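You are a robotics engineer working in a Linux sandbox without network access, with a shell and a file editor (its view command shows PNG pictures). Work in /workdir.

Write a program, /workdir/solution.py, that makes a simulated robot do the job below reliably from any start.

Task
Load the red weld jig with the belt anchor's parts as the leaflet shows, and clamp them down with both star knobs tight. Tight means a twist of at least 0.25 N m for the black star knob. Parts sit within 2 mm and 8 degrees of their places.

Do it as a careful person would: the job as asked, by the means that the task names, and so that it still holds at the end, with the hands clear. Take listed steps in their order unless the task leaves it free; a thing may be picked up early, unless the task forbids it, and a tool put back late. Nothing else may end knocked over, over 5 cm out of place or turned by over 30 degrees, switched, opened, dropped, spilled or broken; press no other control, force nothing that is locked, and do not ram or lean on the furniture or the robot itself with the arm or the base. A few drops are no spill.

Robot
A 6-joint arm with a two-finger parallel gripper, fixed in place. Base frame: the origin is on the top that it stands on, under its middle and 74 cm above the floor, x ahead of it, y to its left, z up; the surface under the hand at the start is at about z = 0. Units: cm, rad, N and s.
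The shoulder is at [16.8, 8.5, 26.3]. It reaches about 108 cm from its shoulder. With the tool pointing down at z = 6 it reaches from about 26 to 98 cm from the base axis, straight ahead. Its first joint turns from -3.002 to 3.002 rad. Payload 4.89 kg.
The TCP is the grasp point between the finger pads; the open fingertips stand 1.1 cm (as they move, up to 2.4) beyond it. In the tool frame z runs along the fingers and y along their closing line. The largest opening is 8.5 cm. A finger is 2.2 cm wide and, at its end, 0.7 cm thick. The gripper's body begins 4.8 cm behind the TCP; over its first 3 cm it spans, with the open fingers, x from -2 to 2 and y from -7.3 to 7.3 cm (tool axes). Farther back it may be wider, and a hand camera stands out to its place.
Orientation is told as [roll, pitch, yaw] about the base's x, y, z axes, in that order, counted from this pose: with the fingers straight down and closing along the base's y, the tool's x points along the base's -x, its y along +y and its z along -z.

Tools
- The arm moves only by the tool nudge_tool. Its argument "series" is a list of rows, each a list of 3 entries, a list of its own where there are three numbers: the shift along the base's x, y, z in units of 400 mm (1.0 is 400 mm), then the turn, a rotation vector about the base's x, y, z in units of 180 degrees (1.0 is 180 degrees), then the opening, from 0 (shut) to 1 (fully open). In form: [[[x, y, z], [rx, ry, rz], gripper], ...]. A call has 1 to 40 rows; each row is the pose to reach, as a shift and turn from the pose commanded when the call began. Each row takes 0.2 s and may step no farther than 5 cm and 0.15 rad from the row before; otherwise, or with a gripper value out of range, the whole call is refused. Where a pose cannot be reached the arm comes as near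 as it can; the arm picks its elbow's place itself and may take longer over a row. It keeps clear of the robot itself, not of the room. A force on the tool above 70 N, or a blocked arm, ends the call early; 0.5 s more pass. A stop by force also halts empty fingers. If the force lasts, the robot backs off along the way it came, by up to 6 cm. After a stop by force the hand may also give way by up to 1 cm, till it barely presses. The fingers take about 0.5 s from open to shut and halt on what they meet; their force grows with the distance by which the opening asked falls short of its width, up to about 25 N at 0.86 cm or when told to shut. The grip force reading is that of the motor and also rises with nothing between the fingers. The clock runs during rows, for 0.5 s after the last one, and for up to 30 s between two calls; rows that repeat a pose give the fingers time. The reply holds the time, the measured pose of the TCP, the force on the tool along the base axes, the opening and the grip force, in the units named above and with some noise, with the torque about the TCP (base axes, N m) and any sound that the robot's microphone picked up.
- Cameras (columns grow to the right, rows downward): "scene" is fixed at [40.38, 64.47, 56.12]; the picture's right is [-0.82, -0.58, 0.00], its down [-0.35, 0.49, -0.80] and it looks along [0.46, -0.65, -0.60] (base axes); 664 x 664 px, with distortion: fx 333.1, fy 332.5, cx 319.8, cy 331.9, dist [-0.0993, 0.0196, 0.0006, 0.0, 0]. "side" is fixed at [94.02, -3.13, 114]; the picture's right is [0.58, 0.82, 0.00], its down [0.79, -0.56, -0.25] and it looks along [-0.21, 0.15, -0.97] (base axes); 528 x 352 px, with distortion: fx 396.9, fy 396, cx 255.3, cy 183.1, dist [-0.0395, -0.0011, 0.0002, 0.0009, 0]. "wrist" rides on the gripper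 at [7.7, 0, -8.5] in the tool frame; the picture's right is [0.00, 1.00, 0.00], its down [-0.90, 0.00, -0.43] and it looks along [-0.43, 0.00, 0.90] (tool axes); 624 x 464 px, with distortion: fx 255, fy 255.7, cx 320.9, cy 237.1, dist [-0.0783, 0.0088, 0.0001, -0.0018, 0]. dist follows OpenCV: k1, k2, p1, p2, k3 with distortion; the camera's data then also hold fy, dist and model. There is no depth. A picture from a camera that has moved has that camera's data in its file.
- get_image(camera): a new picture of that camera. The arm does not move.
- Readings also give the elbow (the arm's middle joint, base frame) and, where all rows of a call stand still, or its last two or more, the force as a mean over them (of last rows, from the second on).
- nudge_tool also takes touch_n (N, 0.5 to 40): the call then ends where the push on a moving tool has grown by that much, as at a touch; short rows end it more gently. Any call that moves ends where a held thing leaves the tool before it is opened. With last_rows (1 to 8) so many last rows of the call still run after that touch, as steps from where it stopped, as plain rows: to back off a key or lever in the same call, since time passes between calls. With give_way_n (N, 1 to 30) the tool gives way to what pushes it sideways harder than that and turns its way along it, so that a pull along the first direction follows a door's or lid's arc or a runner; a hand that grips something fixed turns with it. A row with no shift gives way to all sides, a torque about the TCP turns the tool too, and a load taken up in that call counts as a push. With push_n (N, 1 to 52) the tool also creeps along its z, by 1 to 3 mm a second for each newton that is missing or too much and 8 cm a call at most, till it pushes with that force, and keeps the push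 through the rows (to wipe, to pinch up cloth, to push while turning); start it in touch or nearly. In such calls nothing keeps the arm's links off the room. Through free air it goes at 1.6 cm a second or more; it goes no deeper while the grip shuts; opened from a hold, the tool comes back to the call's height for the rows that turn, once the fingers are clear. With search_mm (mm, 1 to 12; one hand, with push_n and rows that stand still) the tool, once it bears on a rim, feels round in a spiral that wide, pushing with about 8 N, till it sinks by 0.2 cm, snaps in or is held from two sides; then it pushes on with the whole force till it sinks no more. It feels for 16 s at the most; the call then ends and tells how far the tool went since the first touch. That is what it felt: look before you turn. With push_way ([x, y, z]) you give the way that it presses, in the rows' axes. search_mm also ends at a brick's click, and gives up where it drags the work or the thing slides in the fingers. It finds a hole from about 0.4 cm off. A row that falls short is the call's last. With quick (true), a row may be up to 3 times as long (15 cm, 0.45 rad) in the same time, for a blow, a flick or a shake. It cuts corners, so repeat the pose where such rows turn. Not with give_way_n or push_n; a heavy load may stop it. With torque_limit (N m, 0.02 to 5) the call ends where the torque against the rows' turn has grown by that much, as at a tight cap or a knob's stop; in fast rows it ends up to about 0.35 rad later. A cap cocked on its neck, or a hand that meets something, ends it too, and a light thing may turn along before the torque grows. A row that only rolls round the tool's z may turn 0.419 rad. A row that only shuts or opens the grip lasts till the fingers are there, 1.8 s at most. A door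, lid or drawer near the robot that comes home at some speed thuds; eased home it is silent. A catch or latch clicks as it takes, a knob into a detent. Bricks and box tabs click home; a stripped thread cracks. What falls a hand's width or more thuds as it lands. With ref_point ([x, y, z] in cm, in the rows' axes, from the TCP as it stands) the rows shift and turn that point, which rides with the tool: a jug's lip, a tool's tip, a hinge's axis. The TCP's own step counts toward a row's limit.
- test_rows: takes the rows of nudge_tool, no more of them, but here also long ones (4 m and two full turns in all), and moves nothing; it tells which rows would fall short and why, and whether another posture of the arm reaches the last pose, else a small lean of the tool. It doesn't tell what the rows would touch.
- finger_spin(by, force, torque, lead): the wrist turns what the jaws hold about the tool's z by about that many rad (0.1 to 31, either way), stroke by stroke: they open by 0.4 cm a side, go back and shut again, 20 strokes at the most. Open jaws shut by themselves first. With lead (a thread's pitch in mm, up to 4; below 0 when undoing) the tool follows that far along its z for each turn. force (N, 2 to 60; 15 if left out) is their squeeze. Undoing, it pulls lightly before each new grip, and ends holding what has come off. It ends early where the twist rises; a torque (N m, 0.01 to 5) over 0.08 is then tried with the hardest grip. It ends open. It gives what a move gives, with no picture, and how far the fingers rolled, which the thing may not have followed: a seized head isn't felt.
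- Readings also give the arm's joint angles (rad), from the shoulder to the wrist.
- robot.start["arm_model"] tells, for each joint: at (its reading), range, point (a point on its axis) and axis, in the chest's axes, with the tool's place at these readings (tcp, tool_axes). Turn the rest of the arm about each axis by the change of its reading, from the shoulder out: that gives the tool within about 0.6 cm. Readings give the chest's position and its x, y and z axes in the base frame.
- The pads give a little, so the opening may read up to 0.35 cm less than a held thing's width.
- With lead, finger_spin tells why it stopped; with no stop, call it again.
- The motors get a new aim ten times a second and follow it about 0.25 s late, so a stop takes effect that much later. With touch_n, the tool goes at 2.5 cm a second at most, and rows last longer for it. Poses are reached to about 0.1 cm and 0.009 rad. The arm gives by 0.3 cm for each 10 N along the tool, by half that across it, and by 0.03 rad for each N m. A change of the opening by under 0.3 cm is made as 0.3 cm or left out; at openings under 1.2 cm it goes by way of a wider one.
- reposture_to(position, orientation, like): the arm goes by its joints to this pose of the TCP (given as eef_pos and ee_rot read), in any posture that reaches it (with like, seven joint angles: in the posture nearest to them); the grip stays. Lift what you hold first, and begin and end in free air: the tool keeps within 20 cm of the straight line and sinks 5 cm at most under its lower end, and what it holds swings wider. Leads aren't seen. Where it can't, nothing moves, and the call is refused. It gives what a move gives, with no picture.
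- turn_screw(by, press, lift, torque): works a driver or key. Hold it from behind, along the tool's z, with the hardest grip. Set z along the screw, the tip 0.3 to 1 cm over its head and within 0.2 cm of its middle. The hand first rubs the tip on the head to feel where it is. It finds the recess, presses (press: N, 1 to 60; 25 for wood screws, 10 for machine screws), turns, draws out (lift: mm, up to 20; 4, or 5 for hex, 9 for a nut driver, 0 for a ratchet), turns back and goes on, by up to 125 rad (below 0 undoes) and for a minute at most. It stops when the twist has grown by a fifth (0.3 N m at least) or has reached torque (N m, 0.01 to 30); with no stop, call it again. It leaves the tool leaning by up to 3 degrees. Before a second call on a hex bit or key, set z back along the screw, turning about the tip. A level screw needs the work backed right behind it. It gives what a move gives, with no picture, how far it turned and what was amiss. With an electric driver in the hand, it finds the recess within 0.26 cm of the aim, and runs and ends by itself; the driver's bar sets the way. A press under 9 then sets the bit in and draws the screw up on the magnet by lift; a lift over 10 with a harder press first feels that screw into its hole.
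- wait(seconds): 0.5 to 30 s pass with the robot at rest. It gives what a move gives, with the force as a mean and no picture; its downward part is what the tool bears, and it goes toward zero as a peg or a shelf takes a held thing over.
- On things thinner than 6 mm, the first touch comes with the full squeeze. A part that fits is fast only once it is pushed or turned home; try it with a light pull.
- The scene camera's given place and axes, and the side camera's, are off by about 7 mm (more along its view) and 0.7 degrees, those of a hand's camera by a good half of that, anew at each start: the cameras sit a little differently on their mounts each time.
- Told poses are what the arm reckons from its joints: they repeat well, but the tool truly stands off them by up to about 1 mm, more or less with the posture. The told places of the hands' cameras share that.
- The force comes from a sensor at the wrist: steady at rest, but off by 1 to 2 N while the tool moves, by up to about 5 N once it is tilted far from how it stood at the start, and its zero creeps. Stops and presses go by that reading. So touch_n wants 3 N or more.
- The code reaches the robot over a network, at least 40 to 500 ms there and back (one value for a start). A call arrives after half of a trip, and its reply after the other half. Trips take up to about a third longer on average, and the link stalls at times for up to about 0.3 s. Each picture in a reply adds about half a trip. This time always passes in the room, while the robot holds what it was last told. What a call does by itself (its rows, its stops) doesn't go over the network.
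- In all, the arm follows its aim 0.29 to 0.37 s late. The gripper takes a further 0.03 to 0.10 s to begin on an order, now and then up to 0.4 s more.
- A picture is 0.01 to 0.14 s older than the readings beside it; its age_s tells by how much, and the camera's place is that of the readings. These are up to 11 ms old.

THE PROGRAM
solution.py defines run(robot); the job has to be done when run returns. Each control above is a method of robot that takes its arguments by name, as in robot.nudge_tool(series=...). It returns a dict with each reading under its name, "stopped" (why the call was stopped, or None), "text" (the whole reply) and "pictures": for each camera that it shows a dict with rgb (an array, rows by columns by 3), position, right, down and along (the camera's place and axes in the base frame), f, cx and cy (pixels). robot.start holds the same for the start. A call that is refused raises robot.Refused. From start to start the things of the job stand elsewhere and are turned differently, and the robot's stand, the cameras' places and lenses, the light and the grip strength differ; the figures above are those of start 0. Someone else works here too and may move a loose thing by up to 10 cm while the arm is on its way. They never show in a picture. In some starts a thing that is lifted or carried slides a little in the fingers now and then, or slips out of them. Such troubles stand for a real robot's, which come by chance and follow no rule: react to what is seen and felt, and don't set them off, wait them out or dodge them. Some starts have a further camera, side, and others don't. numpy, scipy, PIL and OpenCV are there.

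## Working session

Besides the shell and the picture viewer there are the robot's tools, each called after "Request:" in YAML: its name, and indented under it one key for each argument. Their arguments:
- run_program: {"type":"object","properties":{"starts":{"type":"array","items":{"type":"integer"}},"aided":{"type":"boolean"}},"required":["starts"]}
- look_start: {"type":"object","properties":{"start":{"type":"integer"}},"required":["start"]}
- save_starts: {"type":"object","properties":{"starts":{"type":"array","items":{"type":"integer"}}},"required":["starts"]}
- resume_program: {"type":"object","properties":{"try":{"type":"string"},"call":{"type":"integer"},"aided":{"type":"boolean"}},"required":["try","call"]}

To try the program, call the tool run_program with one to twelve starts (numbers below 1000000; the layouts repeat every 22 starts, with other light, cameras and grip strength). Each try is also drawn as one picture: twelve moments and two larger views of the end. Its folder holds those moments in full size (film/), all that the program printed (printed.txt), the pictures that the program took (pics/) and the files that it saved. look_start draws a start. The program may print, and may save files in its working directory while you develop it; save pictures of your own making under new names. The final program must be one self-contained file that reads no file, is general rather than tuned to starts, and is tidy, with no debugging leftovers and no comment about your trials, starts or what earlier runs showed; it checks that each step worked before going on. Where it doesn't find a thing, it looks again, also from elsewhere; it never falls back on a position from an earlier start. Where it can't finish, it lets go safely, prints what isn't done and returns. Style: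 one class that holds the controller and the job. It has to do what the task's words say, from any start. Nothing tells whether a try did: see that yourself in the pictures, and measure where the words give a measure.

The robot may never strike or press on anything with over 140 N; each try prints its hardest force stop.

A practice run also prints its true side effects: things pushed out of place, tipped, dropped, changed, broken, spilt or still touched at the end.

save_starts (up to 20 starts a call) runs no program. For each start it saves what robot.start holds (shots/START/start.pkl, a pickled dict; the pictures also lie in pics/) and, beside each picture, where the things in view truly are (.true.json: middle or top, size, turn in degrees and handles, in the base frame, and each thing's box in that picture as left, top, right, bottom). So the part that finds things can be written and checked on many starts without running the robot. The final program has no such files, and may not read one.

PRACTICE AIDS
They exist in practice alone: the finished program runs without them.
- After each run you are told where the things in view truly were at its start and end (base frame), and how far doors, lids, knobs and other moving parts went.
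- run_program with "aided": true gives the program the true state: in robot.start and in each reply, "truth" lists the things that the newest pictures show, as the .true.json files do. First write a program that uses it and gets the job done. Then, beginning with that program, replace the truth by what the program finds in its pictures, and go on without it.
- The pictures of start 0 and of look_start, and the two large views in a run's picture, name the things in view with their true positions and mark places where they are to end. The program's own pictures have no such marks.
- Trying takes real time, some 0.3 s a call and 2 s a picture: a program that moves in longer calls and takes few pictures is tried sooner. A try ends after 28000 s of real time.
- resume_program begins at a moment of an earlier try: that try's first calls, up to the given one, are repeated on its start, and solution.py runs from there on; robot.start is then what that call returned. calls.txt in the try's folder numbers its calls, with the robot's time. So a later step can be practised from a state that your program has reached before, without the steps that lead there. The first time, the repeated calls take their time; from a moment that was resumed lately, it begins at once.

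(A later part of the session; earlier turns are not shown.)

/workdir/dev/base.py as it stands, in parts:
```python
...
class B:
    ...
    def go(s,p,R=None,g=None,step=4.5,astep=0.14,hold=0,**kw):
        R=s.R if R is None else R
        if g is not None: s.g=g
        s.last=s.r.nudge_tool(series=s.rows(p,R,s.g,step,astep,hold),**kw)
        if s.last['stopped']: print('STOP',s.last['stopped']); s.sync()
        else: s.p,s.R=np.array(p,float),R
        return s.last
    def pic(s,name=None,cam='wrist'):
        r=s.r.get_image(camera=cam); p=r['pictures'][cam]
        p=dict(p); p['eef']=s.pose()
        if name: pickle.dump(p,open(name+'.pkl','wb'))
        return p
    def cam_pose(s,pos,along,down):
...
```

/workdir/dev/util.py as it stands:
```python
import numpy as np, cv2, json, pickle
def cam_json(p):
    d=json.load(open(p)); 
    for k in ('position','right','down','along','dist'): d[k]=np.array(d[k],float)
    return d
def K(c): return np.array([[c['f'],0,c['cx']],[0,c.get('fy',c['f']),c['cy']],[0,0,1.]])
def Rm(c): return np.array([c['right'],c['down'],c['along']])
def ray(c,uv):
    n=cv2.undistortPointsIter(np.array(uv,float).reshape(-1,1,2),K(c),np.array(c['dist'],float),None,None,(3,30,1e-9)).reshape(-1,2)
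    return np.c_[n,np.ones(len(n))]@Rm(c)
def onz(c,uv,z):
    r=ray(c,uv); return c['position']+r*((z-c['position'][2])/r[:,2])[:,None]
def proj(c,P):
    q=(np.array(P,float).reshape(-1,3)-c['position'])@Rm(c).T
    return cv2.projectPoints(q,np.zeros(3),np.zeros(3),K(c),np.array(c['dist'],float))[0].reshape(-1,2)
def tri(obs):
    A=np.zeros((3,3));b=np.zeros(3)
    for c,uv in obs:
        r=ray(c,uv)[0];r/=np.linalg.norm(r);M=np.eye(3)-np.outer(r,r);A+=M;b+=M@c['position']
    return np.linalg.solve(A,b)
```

```bash
cd /workdir; cat dev/base.py > solution.py; cat >> solution.py <<'E'
def run(robot):
    b=B(robot)
    n=np.array([0.62,-0.6063,0.4979]); c=np.array([40.80,36.17,18.96])
    u=np.cross([0,0,1],n);u/=np.linalg.norm(u); v=np.cross(n,u)
    o=c-v*c[2]/v[2]; o=o+u*((np.array([36.6,12.4,0])-o)@u)
    print(o,u,v)
    a=np.radians(15)
    z=-n*np.cos(a)-v*np.sin(a); x=v*np.cos(a)-n*np.sin(a); R=np.array([x,np.cross(z,x),z]).T
    b.go(o+u*7+v*20+n*10,R)
    for j,fv in enumerate((17.0,9.0,3.0)):
        for i,fu in enumerate((7.5,20.7,34)[::(1 if j!=1 else -1)]):
            p=o+u*fu+v*fv+n*(2.5 if j<2 else 3.5)
            r=b.go(p,R,hold=1); print(p,r['eef_pos'],r['joint angles'])
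            b.pic(f'c{j}{i if j!=1 else 2-i}')
    b.go(b.p+n*10+[0,0,8])
    # jig
    J=np.array([64.7,21.0,0]); ang=np.radians(48)
    ex=np.array([np.cos(ang),np.sin(ang),0]); ey=np.array([-ex[1],ex[0],0])
    k=0
    for off,h in ((0,26),(-8,19),(0,19),(8,19)):
        p,R=b.cam_pose(J+ex*off+[0,0,h],[0,0,-1],ey)
        r=b.go(p,R,hold=1); print(p,r['eef_pos'],r['joint angles']); b.pic(f'j{k}');k+=1
    for off in (-8,0,8):
        p,R=b.cam_pose(J+ex*off-ey*12+[0,0,17],ey*.7+[0,0,-1],ey)
        r=b.go(p,R,hold=1); print(p,r['eef_pos'],r['joint angles']); b.pic(f'j{k}');k+=1
    print(r['truth'])
E
sed -i 's/off,h in ((0,26),(-8,19),(0,19),(8,19))/off,h in ((0,28),(-8,22),(0,22),(8,22))/; s/-ey\*12+\[0,0,17\],ey\*.7/-ey*12+[0,0,19],ey*.55/' solution.py
```

```text
(no output)
```

Request:
run_program:
  starts: [0]
  aided: true

```text
start 0: the program ran to its end; ended at 47 s after 34 calls; force stops 0; side effects: none; picture: runs/004_start0/film.png
truly, at the start (base frame, cm): long channel middle [76.2, 7.5, 1.4], turned 43.0 degrees; deep doubler middle [40.2, 10.6, 2.1], turned 37.0 degrees; shallow closing plate middle [75.6, 55.5, 0.7], turned 85.0 degrees; copper backing block middle [48.5, 8.0, 0.7], turned 38.0 degrees; black bulkhead middle [47.6, -18.4, 2.0], turned -25.0 degrees; gold angle bracket middle [52.1, 0.5, 2.0], turned -57.0 degrees; crush tube middle [37.5, -7.1, 2.0], turned 176.0 degrees; square weld nut middle [25.3, 11.4, 0.4], turned -98.0 degrees; square weld nut middle [50.7, 22.1, 0.4], turned 168.0 degrees; yellow strap clamp middle [56.0, -9.4, 0.7], turned -40.0 degrees; copper backing block middle [80.7, 30.3, 0.7], turned -59.0 degrees; black bulkhead middle [94.0, 31.2, 2.0], turned -18.0 degrees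; gold angle bracket middle [87.9, 58.2, 2.0], turned -150.0 degrees; crush tube middle [85.3, 23.2, 2.0], turned 111.0 degrees; square weld nut middle [88.2, 19.5, 0.4], turned 166.0 degrees; square weld nut middle [91.5, 25.4, 0.4], turned 71.0 degrees
truly, at the end (base frame, cm): long channel middle [76.2, 7.5, 1.4], turned 43.0 degrees; deep doubler middle [40.2, 10.6, 2.1], turned 37.0 degrees; shallow closing plate middle [75.6, 55.5, 0.7], turned 85.0 degrees; copper backing block middle [48.5, 8.0, 0.7], turned 38.0 degrees; black bulkhead middle [47.6, -18.4, 2.0], turned -25.0 degrees; gold angle bracket middle [52.1, 0.5, 2.0], turned -57.0 degrees; crush tube middle [37.5, -7.1, 2.0], turned 176.0 degrees; square weld nut middle [25.3, 11.4, 0.4], turned -98.0 degrees; square weld nut middle [50.7, 22.1, 0.4], turned 168.0 degrees; yellow strap clamp middle [56.0, -9.4, 0.7], turned -40.0 degrees; copper backing block middle [80.7, 30.3, 0.7], turned -59.0 degrees; black bulkhead middle [94.0, 31.2, 2.0], turned -18.0 degrees; gold angle bracket middle [87.9, 58.2, 2.0], turned -150.0 degrees; crush tube middle [85.3, 23.2, 2.0], turned 111.0 degrees; square weld nut middle [88.2, 19.5, 0.4], turned 166.0 degrees; square weld nut middle [91.5, 25.4, 0.4], turned 71.0 degrees
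068, 3.166, 1.358, 3.058]
[62.18258078 12.50163261 10.96523753] [59.4, 10.46, 11.12] [-0.33, 0.433, 0.0, 2.145, 2.498, 0.962, 2.642]
[67.53562563 18.44679121 10.96523753] [64.77, 16.44, 11.05] [-0.192, 0.538, 0.0, 1.993, 2.545, 0.958, 2.812]
[72.88867048 24.39194982 10.96523753] [70.11, 22.36, 11.11] [-0.077, 0.644, 0.0, 1.812, 2.552, 0.963, 2.951]
[{'name': 'long channel', 'centre': [76.2, 7.5, 1.4], 'size': [26.0, 5.6, 2.8], 'yaw': 43.0, 'tilt': 0, 'foot_top_z': [0.0, 2.8]}, {'name': 'deep doubler', 'centre': [40.2, 10.6, 2.1], 'size': [10.0, 5.0, 4.3], 'yaw': 37.0, 'tilt': 0, 'foot_top_z': [0.0, 4.2]}, {'name': 'shallow closing plate', 'centre': [75.6, 55.5, 0.7], 'size': [10.0, 5.0, 1.5], 'yaw': 85.0, 'tilt': 0, 'foot_top_z': [0.0, 1.5]}, {'name': 'copper backing block', 'centre': [48.5, 8.0, 0.7], 'size': [6.2, 4.4, 1.4], 'yaw': 38.0, 'tilt': 0, 'foot_top_z': [0.0, 1.4]}, {'name': 'black bulkhead', 'centre': [47.6, -18.4, 2.0], 'size': [4.9, 2.8, 4.0], 'yaw': -25.0, 'tilt': 0, 'foot_top_z': [0.0, 4.0]}, {'name': 'gold angle bracket', 'centre': [52.1, 0.5, 2.0], 'size': [4.4, 4.3, 4.0], 'yaw': -57.0, 'tilt': 0, 'foot_top_z': [0.0, 4.0]}, {'name': 'crush tube', 'centre': [37.5, -7.1, 2.0], 'size': [2.0, 2.0, 4.0], 'yaw': 176.0, 'tilt': 0, 'foot_top_z': [0.0, 4.0]}, {'name': 'square weld nut', 'centre': [25.3, 11.4, 0.4], 'size': [1.9, 1.9, 1.0], 'yaw': -98.0, 'tilt': 0, 'foot_top_z': [0.0, 0.9]}, {'name': 'square weld nut', 'centre': [50.7, 22.1, 0.4], 'size': [1.9, 1.9, 1.0], 'yaw': 168.0, 'tilt': 0, 'foot_top_z': [0.0, 0.9]}, {'name': 'yellow strap clamp', 'centre': [56.0, -9.4, 0.7], 'size': [2.2, 7.1, 1.4], 'yaw': -40.0, 'tilt': 0, 'foot_top_z': [0.0, 1.4]}, {'name': 'copper backing block', 'centre': [80.7, 30.3, 0.7], 'size': [6.2, 4.4, 1.4], 'yaw': -59.0, 'tilt':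 0, 'foot_top_z': [0.0, 1.4]}, {'name': 'black bulkhead', 'centre': [94.0, 31.2, 2.0], 'size': [4.9, 2.8, 4.0], 'yaw': -18.0, 'tilt': 0, 'foot_top_z': [0.0, 4.0]}, {'name': 'gold angle bracket', 'centre': [87.9, 58.2, 2.0], 'size': [4.4, 4.3, 4.0], 'yaw': -150.0, 'tilt': 0, 'foot_top_z': [0.0, 4.0]}, {'name': 'crush tube', 'centre': [85.3, 23.2, 2.0], 'size': [2.0, 2.0, 4.0], 'yaw': 111.0, 'tilt': 0, 'foot_top_z': [0.0, 4.0]}, {'name': 'square weld nut', 'centre': [88.2, 19.5, 0.4], 'size': [1.9, 1.9, 1.0], 'yaw': 166.0, 'tilt': 0, 'foot_top_z': [0.0, 0.9]}, {'name': 'square weld nut', 'centre': [91.5, 25.4, 0.4], 'size': [1.9, 1.9, 1.0], 'yaw': 71.0, 'tilt': 0, 'foot_top_z': [0.0, 0.9]}]
```

```bash
cd /workdir/dev; cut -c1-200 ../runs/004_start0/printed.txt; python3 -c "
from util import *
n=np.array([0.62,-0.6063,0.4979]); c=np.array([40.80,36.17,18.96])
u=np.cross([0,0,1],n);u/=np.linalg.norm(u); v=np.cross(n,u)
o=c-v*c[2]/v[2]; o=o+u*((np.array([36.6,12.4,0])-o)@u)
ims={}
for j,v0 in enumerate((27.8,19,10.2)):
  for i,u0 in enumerate((0.5,13.7,27)):
    p=pickle.load(open(f'../runs/004_start0/c{j}{i}.pkl','rb'))
    U,V=np.meshgrid(u0+np.arange(980)/70,v0-np.arange(660)/70)
    m=proj(p,o+U[...,None]*u+V[...,None]*v).reshape(660,980,2).astype(np.float32)
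    im=cv2.remap(p['rgb'],m[...,0],m[...,1],cv2.INTER_CUBIC).astype(float)
    ims[j,i]=(np.clip(im/np.percentile(im,95),0,1)**.6*255).astype(np.uint8)
cv2.imwrite('../v/a.png',np.vstack([np.hstack([ims[0,2],ims[1,0]]),np.hstack([ims[1,1],ims[1,2]])])[...,::-1])
cv2.imwrite('../v/b.png',np.vstack([np.hstack([ims[0,0],ims[2,0]]),np.hstack([ims[2,1],ims[2,2]])])[...,::-1])
"
```

```text
[3.46480158e+01 1.43088517e+01 3.55271368e-15] [ 0.69916348  0.71496183 -0.        ] [-0.3559795   0.3481135   0.86717916]
[35.39009044 24.07324491 15.98679567] [35.41, 24.05, 15.96] [-0.033, 0.166, 0.0, 2.244, 1.773, 1.072, 0.576]
[44.61904842 33.51074111 15.98679567] [44.62, 33.49, 15.97] [0.155, 0.405, 0.0, 1.93, 1.794, 0.969, 0.759]
[53.91792275 43.0197335  15.98679567] [53.94, 43.02, 15.98] [0.278, 0.644, 0.0, 1.545, 1.726, 0.909, 0.892]
[56.76575873 40.23482551  9.04936241] [56.73, 40.19, 9.05] [0.225, 0.768, 0.0, 1.525, 1.798, 0.932, 0.834]
[47.4668844  30.72583312  9.04936241] [47.52, 30.66, 9.05] [0.096, 0.559, 0.0, 1.913, 1.901, 0.997, 0.7]
[38.23792642 21.28833692  9.04936241] [38.27, 21.26, 9.04] [-0.094, 0.37, 0.0, 2.232, 1.941, 1.107, 0.52]
[40.9938034  18.59335593  4.34418747] [41.03, 18.54, 4.35] [-0.147, 0.522, 0.0, 2.175, 2.016, 1.141, 0.475]
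[50.22276138 28.03085213  4.34418747] [50.29, 28.01, 4.31] [0.045, 0.679, 0.0, 1.859, 1.937, 1.026, 0.649]
[59.52163571 37.53984452  4.34418747] [59.56, 37.49, 4.34] [0.178, 0.869, 0.0, 1.47, 1.812, 0.956, 0.784]
[62.24828954 23.20753001 17.01565081] [63.4, 25.91, 17.06] [0.126, 0.426, 0.0, 2.108, 3.046, 1.356, 3.06]
[56.89524469 17.26237141 11.01565081] [58.06, 20.0, 11.12] [0.0, 0.475, 0.0, 2.33, 3.29, 1.297, 2.946]
[62.24828954 23.20753001 11.01565081] [63.41, 25.81, 11.05] [0.122, 0.567, 0.0, 2.124, 3.203, 1.356, 3.056]
[67.60133439 29.15268862 11.01565081] [64.84, 27.14, 11.08] [0.143, 0.59, 0.0, 2.068, 3.166, 1.358, 3.058]
[62.18258078 12.50163261 10.96523753] [59.4, 10.46, 11.12] [-0.33, 0.433, 0.0, 2.145, 2.498, 0.962, 2.642]
[67.53562563 18.44679121 10.96523753] [64.77, 16.44, 11.05] [-0.192, 0.538, 0.0, 1.993, 2.545, 0.958, 2.812]
[72.88867048 24.39194982 10.96523753] [70.11, 22.36, 11.11] [-0.077, 0.644, 0.0, 1.812, 2.552, 0.963, 2.951]
[{'name': 'long channel', 'centre': [76.2, 7.5, 1.4], 'size': [26.0, 5.6, 2.8], 'yaw': 43.0, 'tilt': 0, 'foot_top_z': [0.0, 2.8]}, {'name': 'deep doubler', 'centre': [40.2, 10.6, 2.1], 'size': [10.0, 
```

View /workdir/v/a.png

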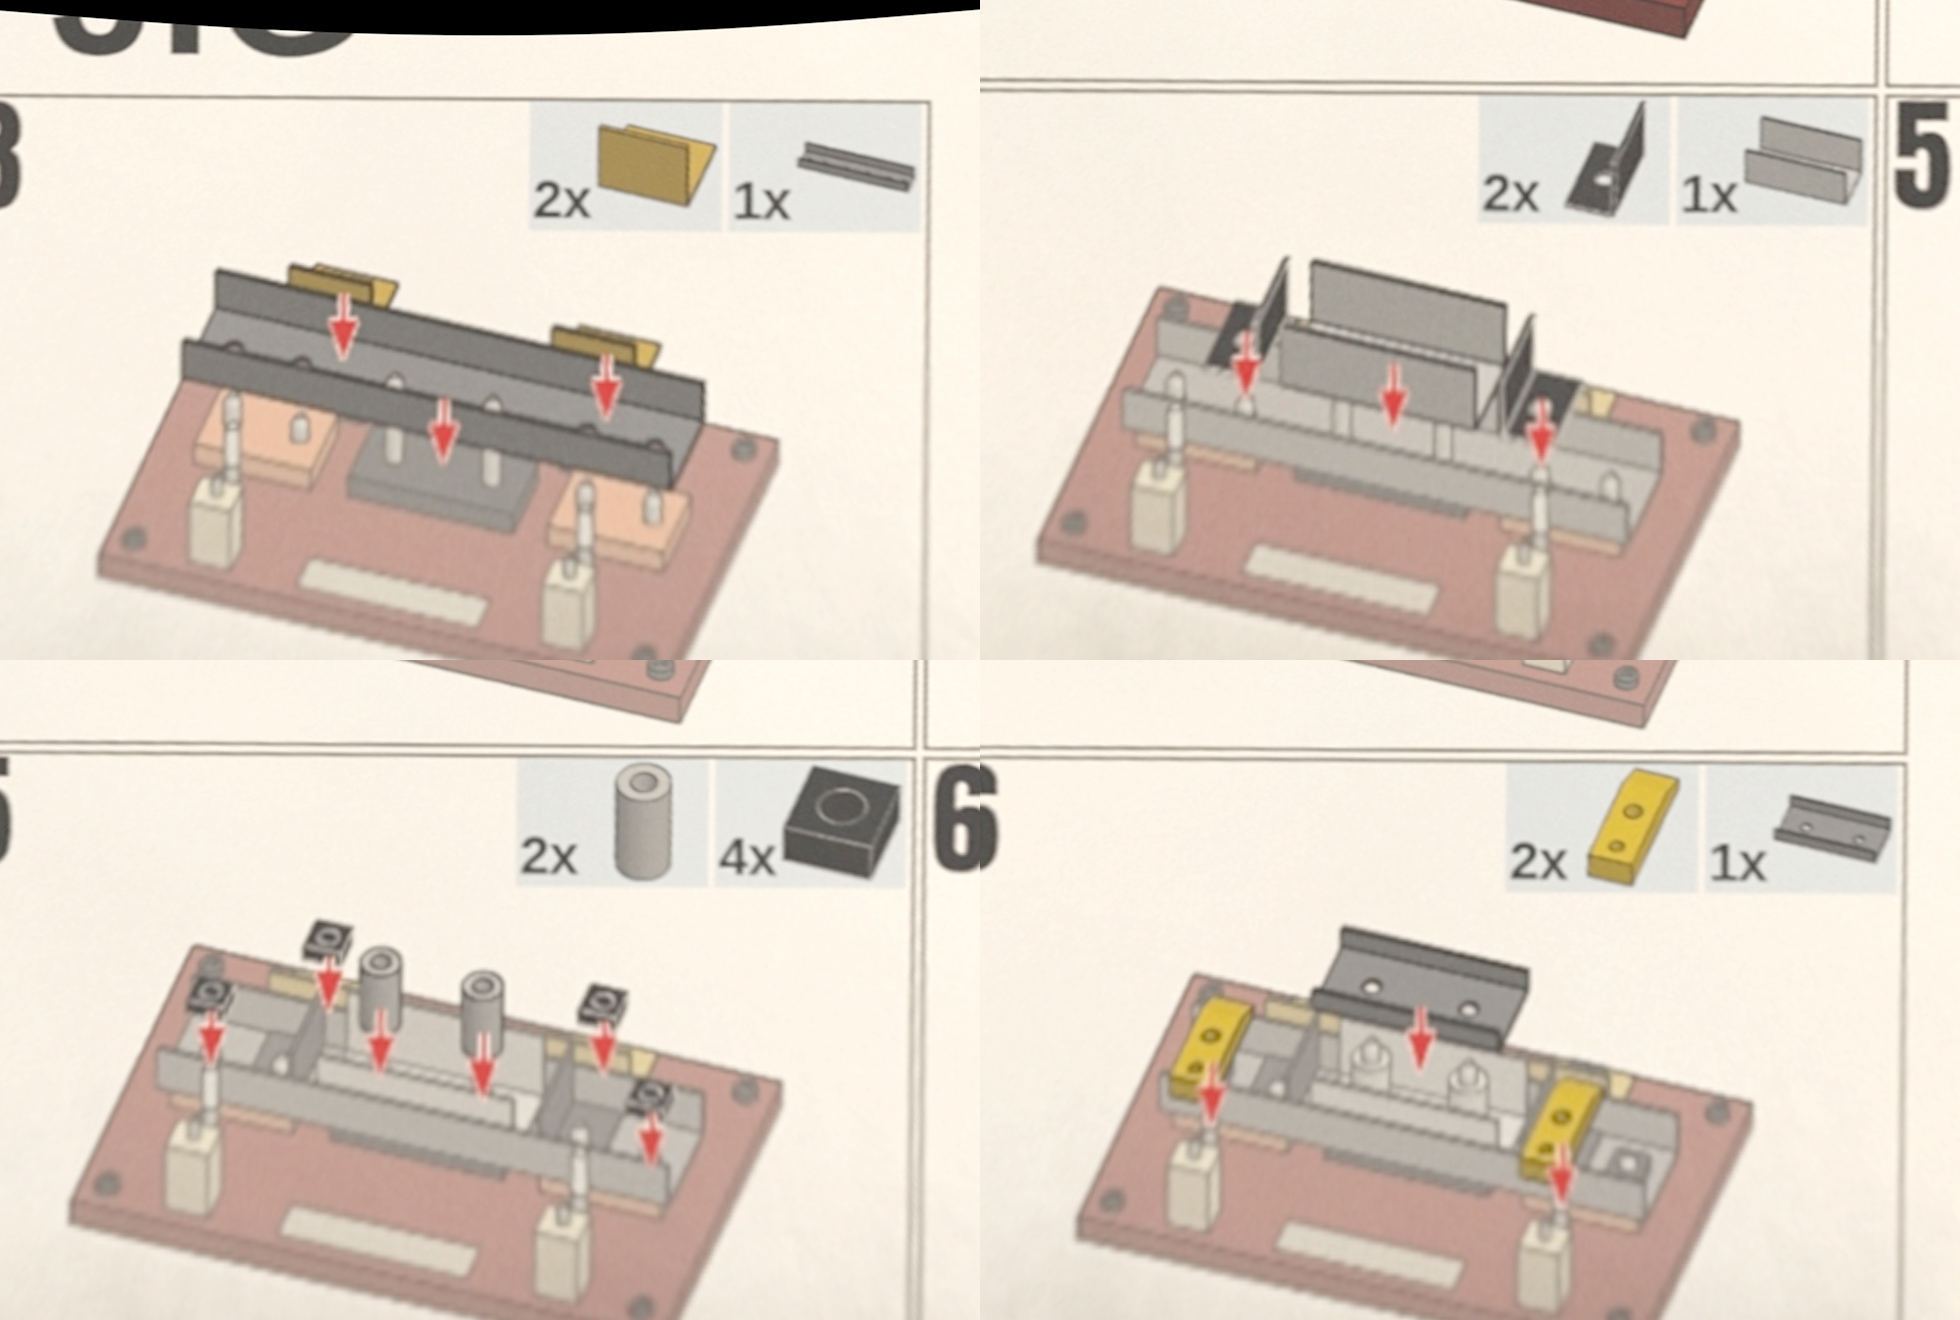

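View /workdir/v/b.png

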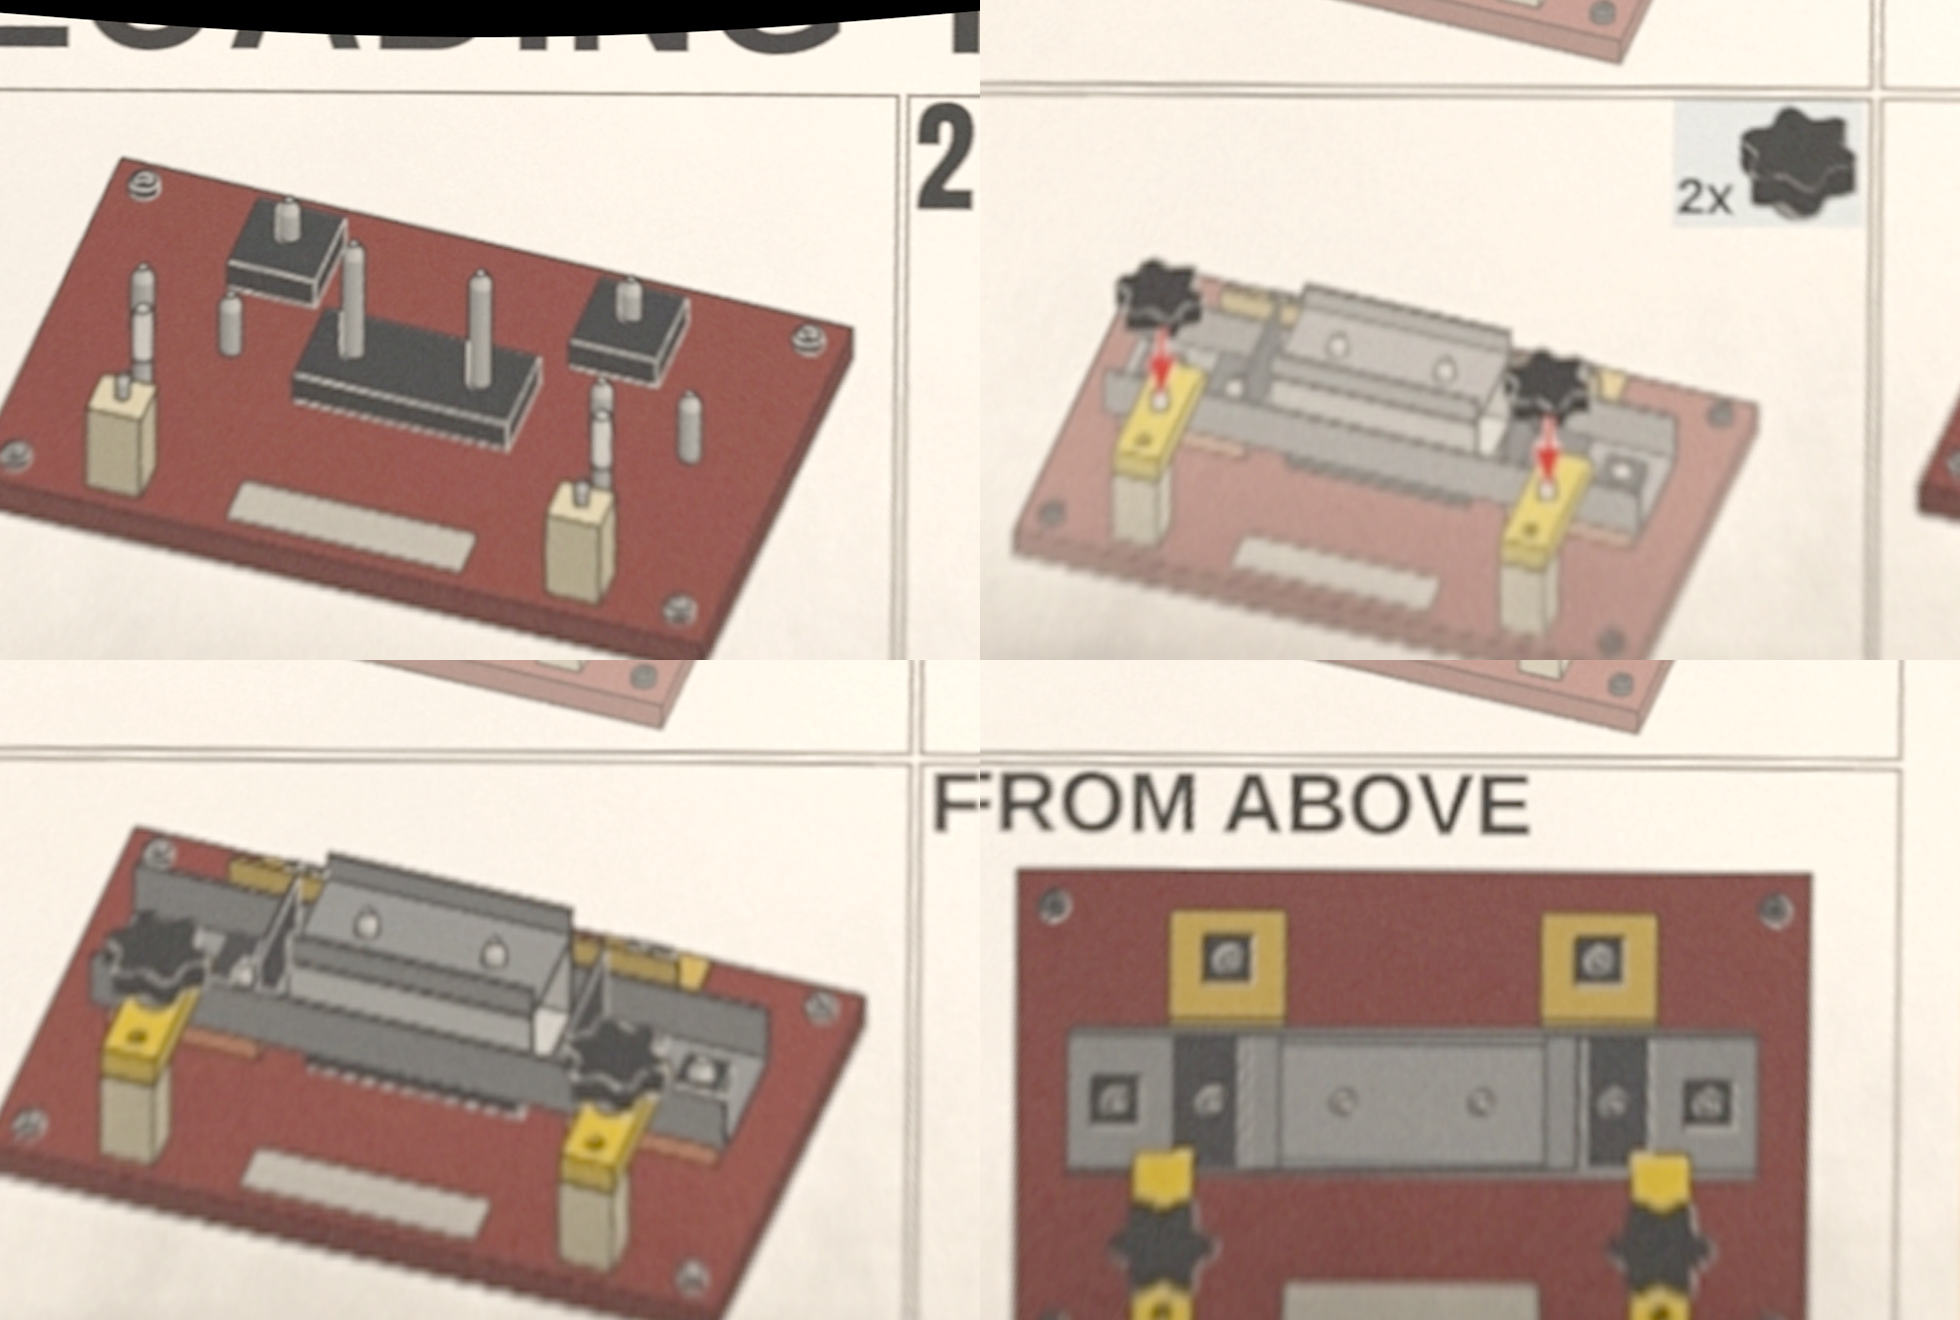

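```bash
cd /workdir; python3 -c "
import pickle,cv2,numpy as np
ims=[]
for n in ['j0','j2','j4','j6']:
    p=pickle.load(open(f'runs/004_start0/{n}.pkl','rb'))['rgb']
    ims.append(cv2.resize(((p/255.)**.7*255).astype(np.uint8),None,fx=1.6,fy=1.6,interpolation=cv2.INTER_CUBIC))
cv2.imwrite('v/a.png',np.vstack([np.hstack(ims[:2]),np.hstack(ims[2:])])[...,::-1])
"
```

```text
(no output)
```

View /workdir/v/a.png

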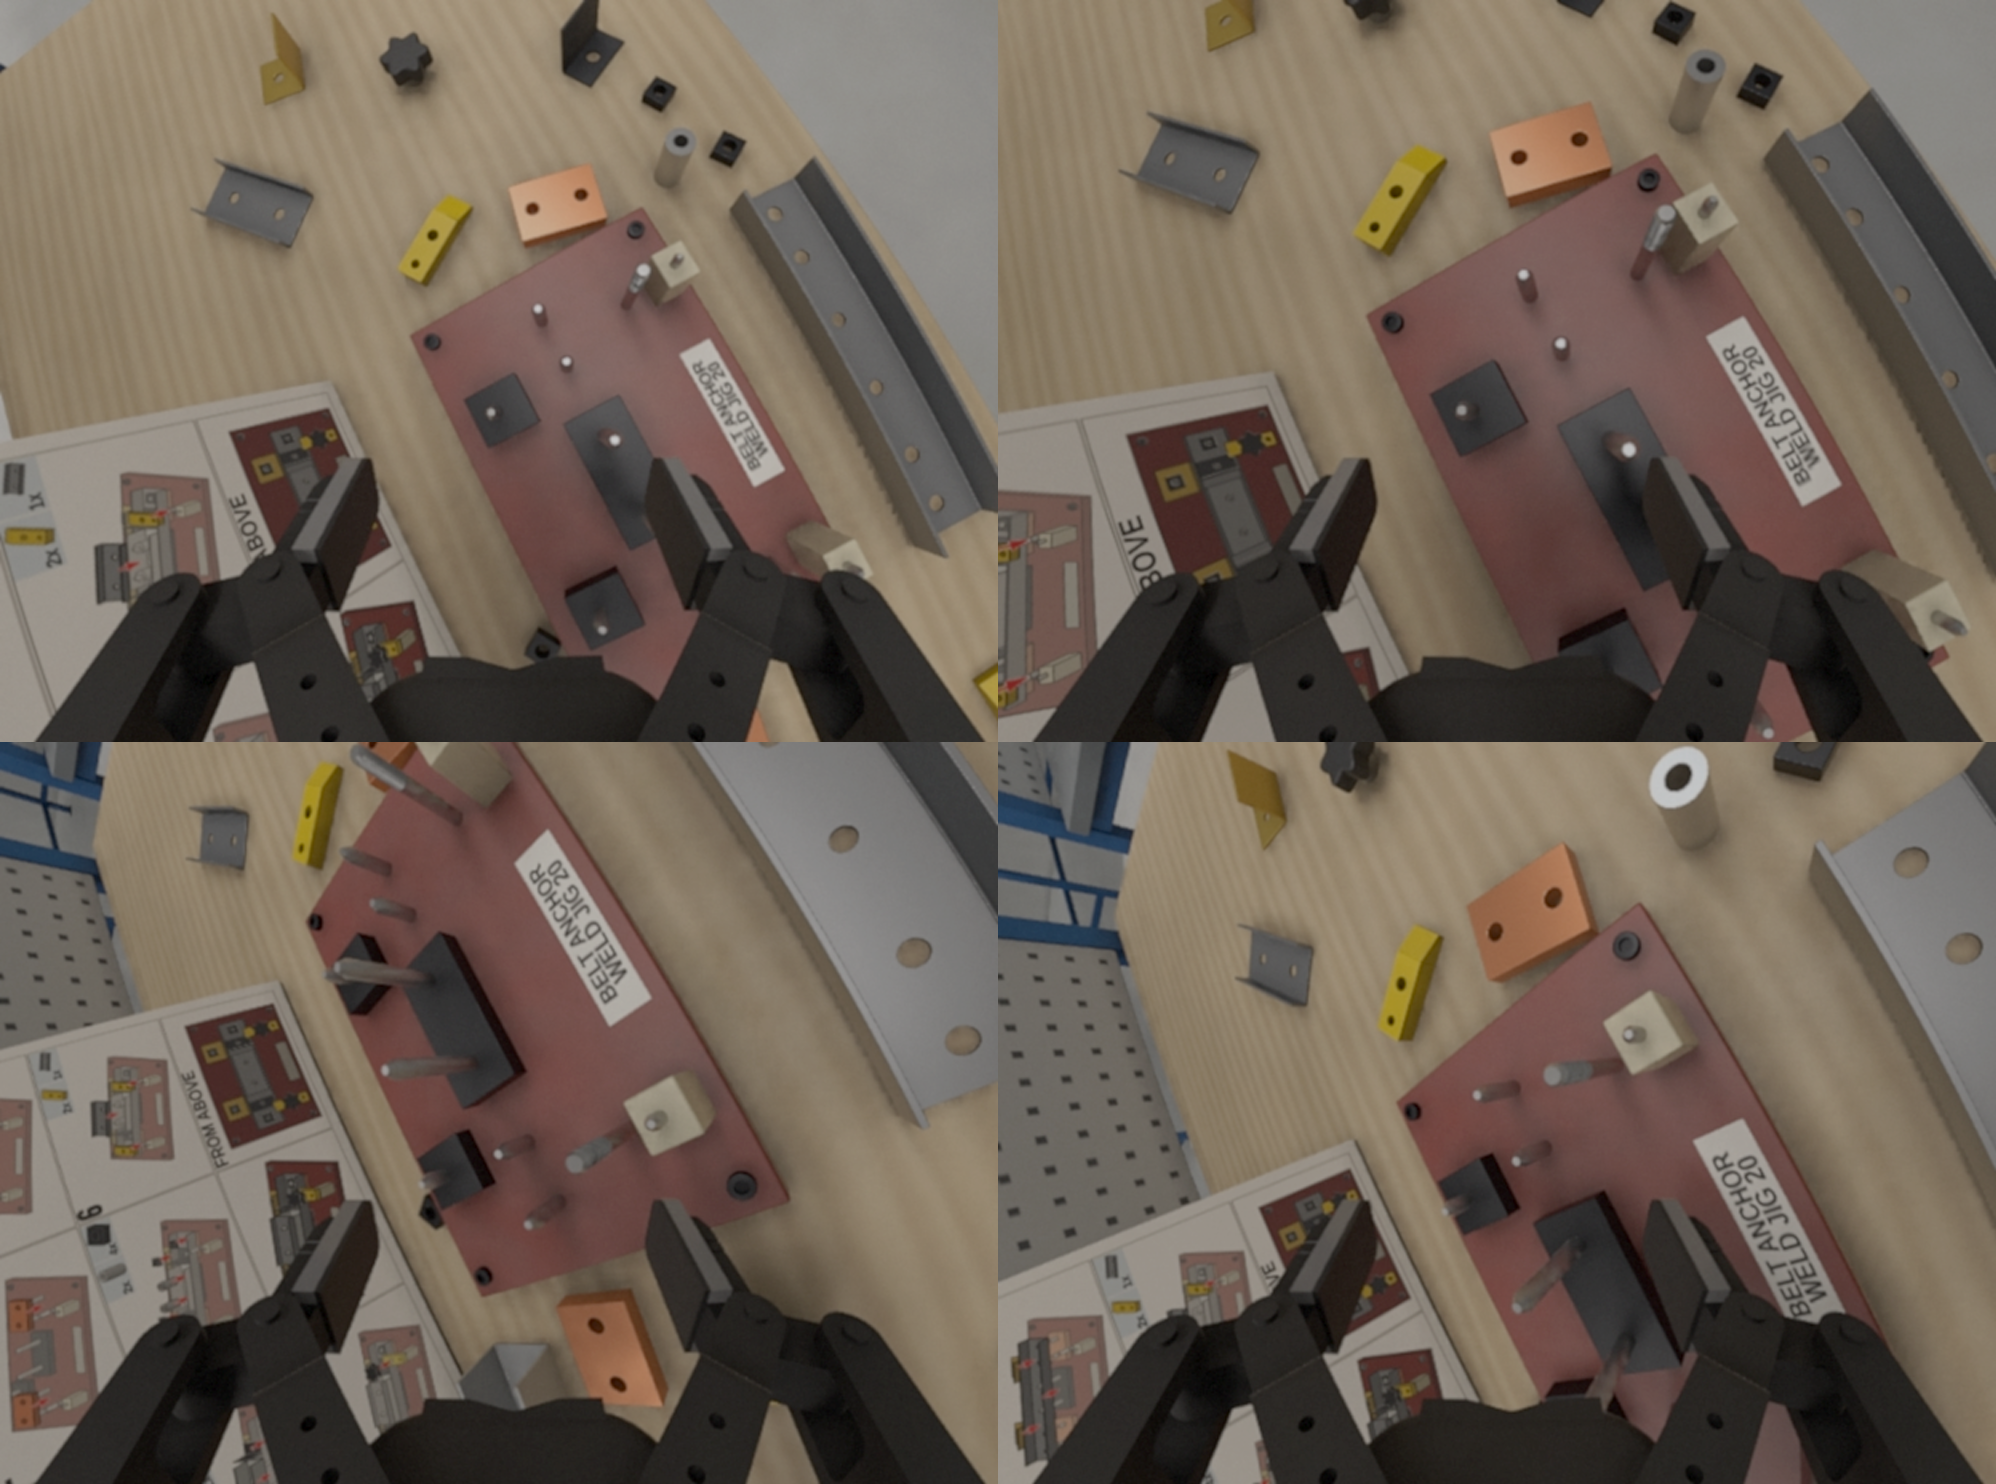

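Request:
save_starts:
  starts: [24,25,26,27,28,29,30,31,32,33,34,35,36,37,38,39,40,41,42,43]

```text
shots/24: start.pkl, pics/000_scene.true.json, pics/000_wrist.true.json, pics/000_side.true.json
shots/25: start.pkl, pics/000_scene.true.json, pics/000_wrist.true.json, pics/000_side.true.json
shots/26: start.pkl, pics/000_scene.true.json, pics/000_wrist.true.json, pics/000_side.true.json
shots/27: start.pkl, pics/000_scene.true.json, pics/000_wrist.true.json, pics/000_side.true.json
shots/28: start.pkl, pics/000_scene.true.json, pics/000_wrist.true.json, pics/000_side.true.json
shots/29: start.pkl, pics/000_scene.true.json, pics/000_wrist.true.json, pics/000_side.true.json
shots/30: start.pkl, pics/000_scene.true.json, pics/000_wrist.true.json, pics/000_side.true.json
shots/31: start.pkl, pics/000_scene.true.json, pics/000_wrist.true.json, pics/000_side.true.json
shots/32: start.pkl, pics/000_scene.true.json, pics/000_wrist.true.json, pics/000_side.true.json
shots/33: start.pkl, pics/000_scene.true.json, pics/000_wrist.true.json, pics/000_side.true.json
shots/34: start.pkl, pics/000_scene.true.json, pics/000_wrist.true.json, pics/000_side.true.json
shots/35: start.pkl, pics/000_scene.true.json, pics/000_wrist.true.json, pics/000_side.true.json
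shots/36: start.pkl, pics/000_scene.true.json, pics/000_wrist.true.json, pics/000_side.true.json
shots/37: start.pkl, pics/000_scene.true.json, pics/000_wrist.true.json, pics/000_side.true.json
shots/38: start.pkl, pics/000_scene.true.json, pics/000_wrist.true.json, pics/000_side.true.json
shots/39: start.pkl, pics/000_scene.true.json, pics/000_wrist.true.json, pics/000_side.true.json
shots/40: start.pkl, pics/000_scene.true.json, pics/000_wrist.true.json, pics/000_side.true.json
shots/41: start.pkl, pics/000_scene.true.json, pics/000_wrist.true.json, pics/000_side.true.json
shots/42: start.pkl, pics/000_scene.true.json, pics/000_wrist.true.json, pics/000_side.true.json
shots/43: start.pkl, pics/000_scene.true.json, pics/000_wrist.true.json, pics/000_side.true.json
```

Request:
save_starts:
  starts: [44,45,46,47,48,49,50,51,52,53,54,55,56,57,58,59,60,61,62,63]

```text
shots/44: start.pkl, pics/000_scene.true.json, pics/000_wrist.true.json, pics/000_side.true.json
shots/45: start.pkl, pics/000_scene.true.json, pics/000_wrist.true.json, pics/000_side.true.json
shots/46: start.pkl, pics/000_scene.true.json, pics/000_wrist.true.json, pics/000_side.true.json
shots/47: start.pkl, pics/000_scene.true.json, pics/000_wrist.true.json, pics/000_side.true.json
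shots/48: start.pkl, pics/000_scene.true.json, pics/000_wrist.true.json, pics/000_side.true.json
shots/49: start.pkl, pics/000_scene.true.json, pics/000_wrist.true.json, pics/000_side.true.json
shots/50: start.pkl, pics/000_scene.true.json, pics/000_wrist.true.json, pics/000_side.true.json
shots/51: start.pkl, pics/000_scene.true.json, pics/000_wrist.true.json, pics/000_side.true.json
shots/52: start.pkl, pics/000_scene.true.json, pics/000_wrist.true.json, pics/000_side.true.json
shots/53: start.pkl, pics/000_scene.true.json, pics/000_wrist.true.json, pics/000_side.true.json
shots/54: start.pkl, pics/000_scene.true.json, pics/000_wrist.true.json, pics/000_side.true.json
shots/55: start.pkl, pics/000_scene.true.json, pics/000_wrist.true.json, pics/000_side.true.json
shots/56: start.pkl, pics/000_scene.true.json, pics/000_wrist.true.json, pics/000_side.true.json
shots/57: start.pkl, pics/000_scene.true.json, pics/000_wrist.true.json, pics/000_side.true.json
shots/58: start.pkl, pics/000_scene.true.json, pics/000_wrist.true.json, pics/000_side.true.json
shots/59: start.pkl, pics/000_scene.true.json, pics/000_wrist.true.json, pics/000_side.true.json
shots/60: start.pkl, pics/000_scene.true.json, pics/000_wrist.true.json, pics/000_side.true.json
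shots/61: start.pkl, pics/000_scene.true.json, pics/000_wrist.true.json, pics/000_side.true.json
shots/62: start.pkl, pics/000_scene.true.json, pics/000_wrist.true.json, pics/000_side.true.json
shots/63: start.pkl, pics/000_scene.true.json, pics/000_wrist.true.json, pics/000_side.true.json
```

```bash
cd /workdir/dev; cat > stats.py <<'E'
from util import *
import glob
def things(s):
    T={}
    for f in glob.glob(f'../shots/{s}/pics/*.true.json'):
        for t in json.load(open(f))['things']: T[t['name'],tuple(t['centre'])]=t
    return list(T.values())
if __name__=='__main__':
  for s in range(64):
    d=pickle.load(open(f'../shots/{s}/start.pkl','rb'))
    T=things(s); r=sorted((np.hypot(t['centre'][0]-6,t['centre'][1]),t['name'].split()[-1]) for t in T)
    ch=[t for t in T if 'channel' in t['name']]
    print(s,'S' if 'side' in d['pictures'] else '-',len(T),'near %.0f %s'%r[0],'far',' '.join('%.0f %s'%x for x in r[-3:]),'ch',ch[0]['centre'][:2] if ch else '',ch[0]['yaw'] if ch else '', 'q6 %.1f'%d['joint angles'][6])
  print({(t['name'],tuple(t['size']),t['tilt']) for s in range(64) for t in things(s)})
E
python3 stats.py
```

```text
0 S 16 near 22 nut far 89 nut 93 bulkhead 100 bracket ch [76.2, 7.5] 43.0 q6 -0.9
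1 S 16 near 14 tube far 73 block 76 tube 82 bracket ch [63.4, 1.5] 40.0 q6 -0.4
2 S 16 near 24 plate far 98 block 99 bulkhead 105 bracket ch [76.1, -17.6] 132.0 q6 -1.2
3 S 16 near 25 bracket far 96 bulkhead 97 bracket 105 nut ch [77.4, 14.5] -133.0 q6 0.9
4 S 16 near 24 nut far 92 bracket 93 block 104 doubler ch [74.1, -16.4] 138.0 q6 -0.5
5 S 16 near 28 block far 91 block 99 tube 105 clamp ch [75.9, -15.8] 132.0 q6 -0.9
6 S 16 near 27 nut far 92 bracket 97 nut 102 tube ch [73.7, 8.1] 43.0 q6 -0.7
7 S 16 near 17 doubler far 85 plate 86 bracket 87 bulkhead ch [67.6, 13.7] 42.0 q6 0.5
8 S 16 near 29 nut far 97 bulkhead 98 block 102 clamp ch [47.7, -55.9] 87.0 q6 -1.4
9 S 16 near 22 block far 95 bulkhead 96 nut 97 bracket ch [64.2, -42.2] 7.0 q6 -1.4
10 S 16 near 20 bracket far 87 bulkhead 91 bracket 97 block ch [74.8, 8.2] 41.0 q6 -0.5
11 S 16 near 17 nut far 93 block 94 bulkhead 105 bracket ch [74.3, 9.6] 48.0 q6 -0.2
12 S 16 near 26 tube far 92 nut 94 nut 100 plate ch [72.0, 11.3] 48.0 q6 -0.8
13 S 16 near 17 bulkhead far 92 doubler 94 bracket 99 bulkhead ch [61.9, 3.7] -173.0 q6 -0.1
14 S 16 near 20 plate far 91 clamp 96 tube 102 bracket ch [64.5, 2.4] -178.0 q6 -0.5
15 S 16 near 29 doubler far 97 tube 99 nut 101 bracket ch [60.6, -42.4] 0.0 q6 -1.2
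16 S 16 near 18 doubler far 84 tube 88 nut 97 nut ch [69.4, 3.6] 35.0 q6 -0.8
17 S 16 near 25 block far 94 bulkhead 94 clamp 103 bracket ch [72.3, -12.6] 136.0 q6 0.1
18 S 16 near 13 clamp far 95 nut 97 tube 99 bracket ch [50.3, -32.6] -9.0 q6 -0.8
19 S 16 near 29 bracket far 95 nut 99 block 100 nut ch [73.4, 5.3] 48.0 q6 0.5
20 S 16 near 19 tube far 96 bulkhead 103 nut 103 nut ch [75.1, 9.6] 50.0 q6 0.0
21 S 16 near 23 nut far 90 bulkhead 98 bracket 102 block ch [45.5, -53.1] 95.0 q6 -1.6
22 S 16 near 22 nut far 89 nut 93 bulkhead 100 bracket ch [76.2, 7.5] 43.0 q6 0.0
23 S 16 near 14 tube far 73 block 76 tube 82 bracket ch [63.4, 1.5] 40.0 q6 -0.2
24 S 16 near 24 plate far 98 block 99 bulkhead 105 bracket ch [76.1, -17.6] 132.0 q6 -0.2
25 S 16 near 25 bracket far 96 bulkhead 97 bracket 105 nut ch [77.4, 14.5] -133.0 q6 -0.2
26 S 16 near 24 nut far 92 bracket 93 block 104 doubler ch [74.1, -16.4] 138.0 q6 -0.1
27 S 16 near 28 block far 91 block 99 tube 105 clamp ch [75.9, -15.8] 132.0 q6 -1.4
28 S 16 near 27 nut far 92 bracket 97 nut 102 tube ch [73.7, 8.1] 43.0 q6 -0.2
29 S 16 near 17 doubler far 85 plate 86 bracket 87 bulkhead ch [67.6, 13.7] 42.0 q6 0.3
30 S 16 near 29 nut far 97 bulkhead 98 block 102 clamp ch [47.7, -55.9] 87.0 q6 -1.9
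31 S 16 near 22 block far 95 bulkhead 96 nut 97 bracket ch [64.2, -42.2] 7.0 q6 -1.2
32 S 16 near 20 bracket far 87 bulkhead 91 bracket 97 block ch [74.8, 8.2] 41.0 q6 0.0
33 S 16 near 18 nut far 93 block 94 bulkhead 105 bracket ch [74.3, 9.6] 48.0 q6 0.7
34 S 16 near 26 tube far 92 nut 94 nut 100 plate ch [72.0, 11.3] 48.0 q6 0.9
35 S 16 near 17 bulkhead far 92 doubler 94 bracket 99 bulkhead ch [61.9, 3.7] -173.0 q6 -0.8
36 S 16 near 20 plate far 91 clamp 96 tube 102 bracket ch [64.5, 2.4] -178.0 q6 -1.1
37 S 16 near 29 doubler far 97 tube 99 nut 101 bracket ch [60.6, -42.4] 0.0 q6 -1.4
38 S 16 near 18 doubler far 84 tube 88 nut 97 nut ch [69.4, 3.6] 35.0 q6 0.5
39 S 16 near 25 block far 94 bulkhead 94 clamp 103 bracket ch [72.3, -12.6] 136.0 q6 -0.5
40 S 16 near 13 clamp far 95 nut 97 tube 99 bracket ch [50.3, -32.6] -9.0 q6 -0.4
41 S 16 near 29 bracket far 95 nut 99 block 100 nut ch [73.4, 5.3] 48.0 q6 0.6
42 S 16 near 19 tube far 96 bulkhead 103 nut 103 nut ch [75.1, 9.5] 50.0 q6 0.6
43 S 16 near 23 nut far 90 bulkhead 98 bracket 102 block ch [45.4, -53.1] 95.0 q6 -0.8
44 S 16 near 22 nut far 89 nut 93 bulkhead 100 bracket ch [76.1, 7.5] 43.0 q6 0.2
45 S 16 near 14 tube far 73 block 76 tube 82 bracket ch [63.4, 1.5] 40.0 q6 -0.8
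46 S 16 near 24 plate far 98 block 99 bulkhead 105 bracket ch [76.1, -17.6] 132.0 q6 -1.0
47 S 16 near 25 bracket far 96 bulkhead 97 bracket 105 nut ch [77.4, 14.5] -133.0 q6 -0.1
48 S 16 near 24 nut far 92 bracket 93 block 104 doubler ch [74.1, -16.4] 138.0 q6 -0.1
49 S 16 near 28 block far 91 block 99 tube 105 clamp ch [75.9, -15.8] 132.0 q6 0.1
50 S 16 near 27 nut far 92 bracket 96 nut 102 tube ch [73.7, 8.0] 43.0 q6 0.6
51 S 16 near 17 doubler far 85 plate 86 bracket 87 bulkhead ch [67.6, 13.7] 42.0 q6 0.6
52 S 16 near 29 nut far 97 bulkhead 98 block 102 clamp ch [47.7, -55.9] 87.0 q6 -1.5
53 S 16 near 22 block far 95 bulkhead 96 nut 97 bracket ch [64.2, -42.2] 7.0 q6 0.0
54 S 16 near 20 bracket far 87 bulkhead 91 bracket 97 block ch [74.8, 8.2] 41.0 q6 0.2
55 S 16 near 17 nut far 93 block 94 bulkhead 105 bracket ch [74.3, 9.6] 48.0 q6 -0.7
56 S 16 near 26 tube far 92 nut 94 nut 100 plate ch [72.0, 11.3] 48.0 q6 0.3
57 S 16 near 17 bulkhead far 92 doubler 94 bracket 99 bulkhead ch [61.9, 3.6] -173.0 q6 -0.0
58 S 16 near 20 plate far 91 clamp 96 tube 102 bracket ch [64.5, 2.4] -178.0 q6 0.3
59 S 16 near 29 doubler far 97 tube 99 nut 101 bracket ch [60.6, -42.4] 0.0 q6 -1.3
60 S 16 near 18 doubler far 84 tube 88 nut 97 nut ch [69.4, 3.6] 35.0 q6 -0.1
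61 S 16 near 25 block far 94 bulkhead 94 clamp 103 bracket ch [72.3, -12.6] 136.0 q6 0.3
62 S 16 near 13 clamp far 95 nut 97 tube 99 bracket ch [50.3, -32.6] -9.0 q6 -1.1
63 S 16 near 29 bracket far 95 nut 99 block 100 nut ch [73.4, 5.4] 48.0 q6 -0.4
{('shallow closing plate', (10.0, 5.0, 1.5), 0), ('square weld nut', (1.9, 1.9, 1.0), 0), ('deep doubler', (10.0, 5.0, 4.3), 0), ('copper backing block', (6.2, 4.4, 1.4), 0), ('gold angle bracket', (4.4, 4.3, 4.0), 0), ('crush tube', (2.0, 2.0, 4.0), 0), ('yellow strap clamp', (2.2, 7.1, 1.4), 0), ('black bulkhead', (4.9, 2.8, 4.0), 0), ('long channel', (26.0, 5.6, 2.8), 0)}
```

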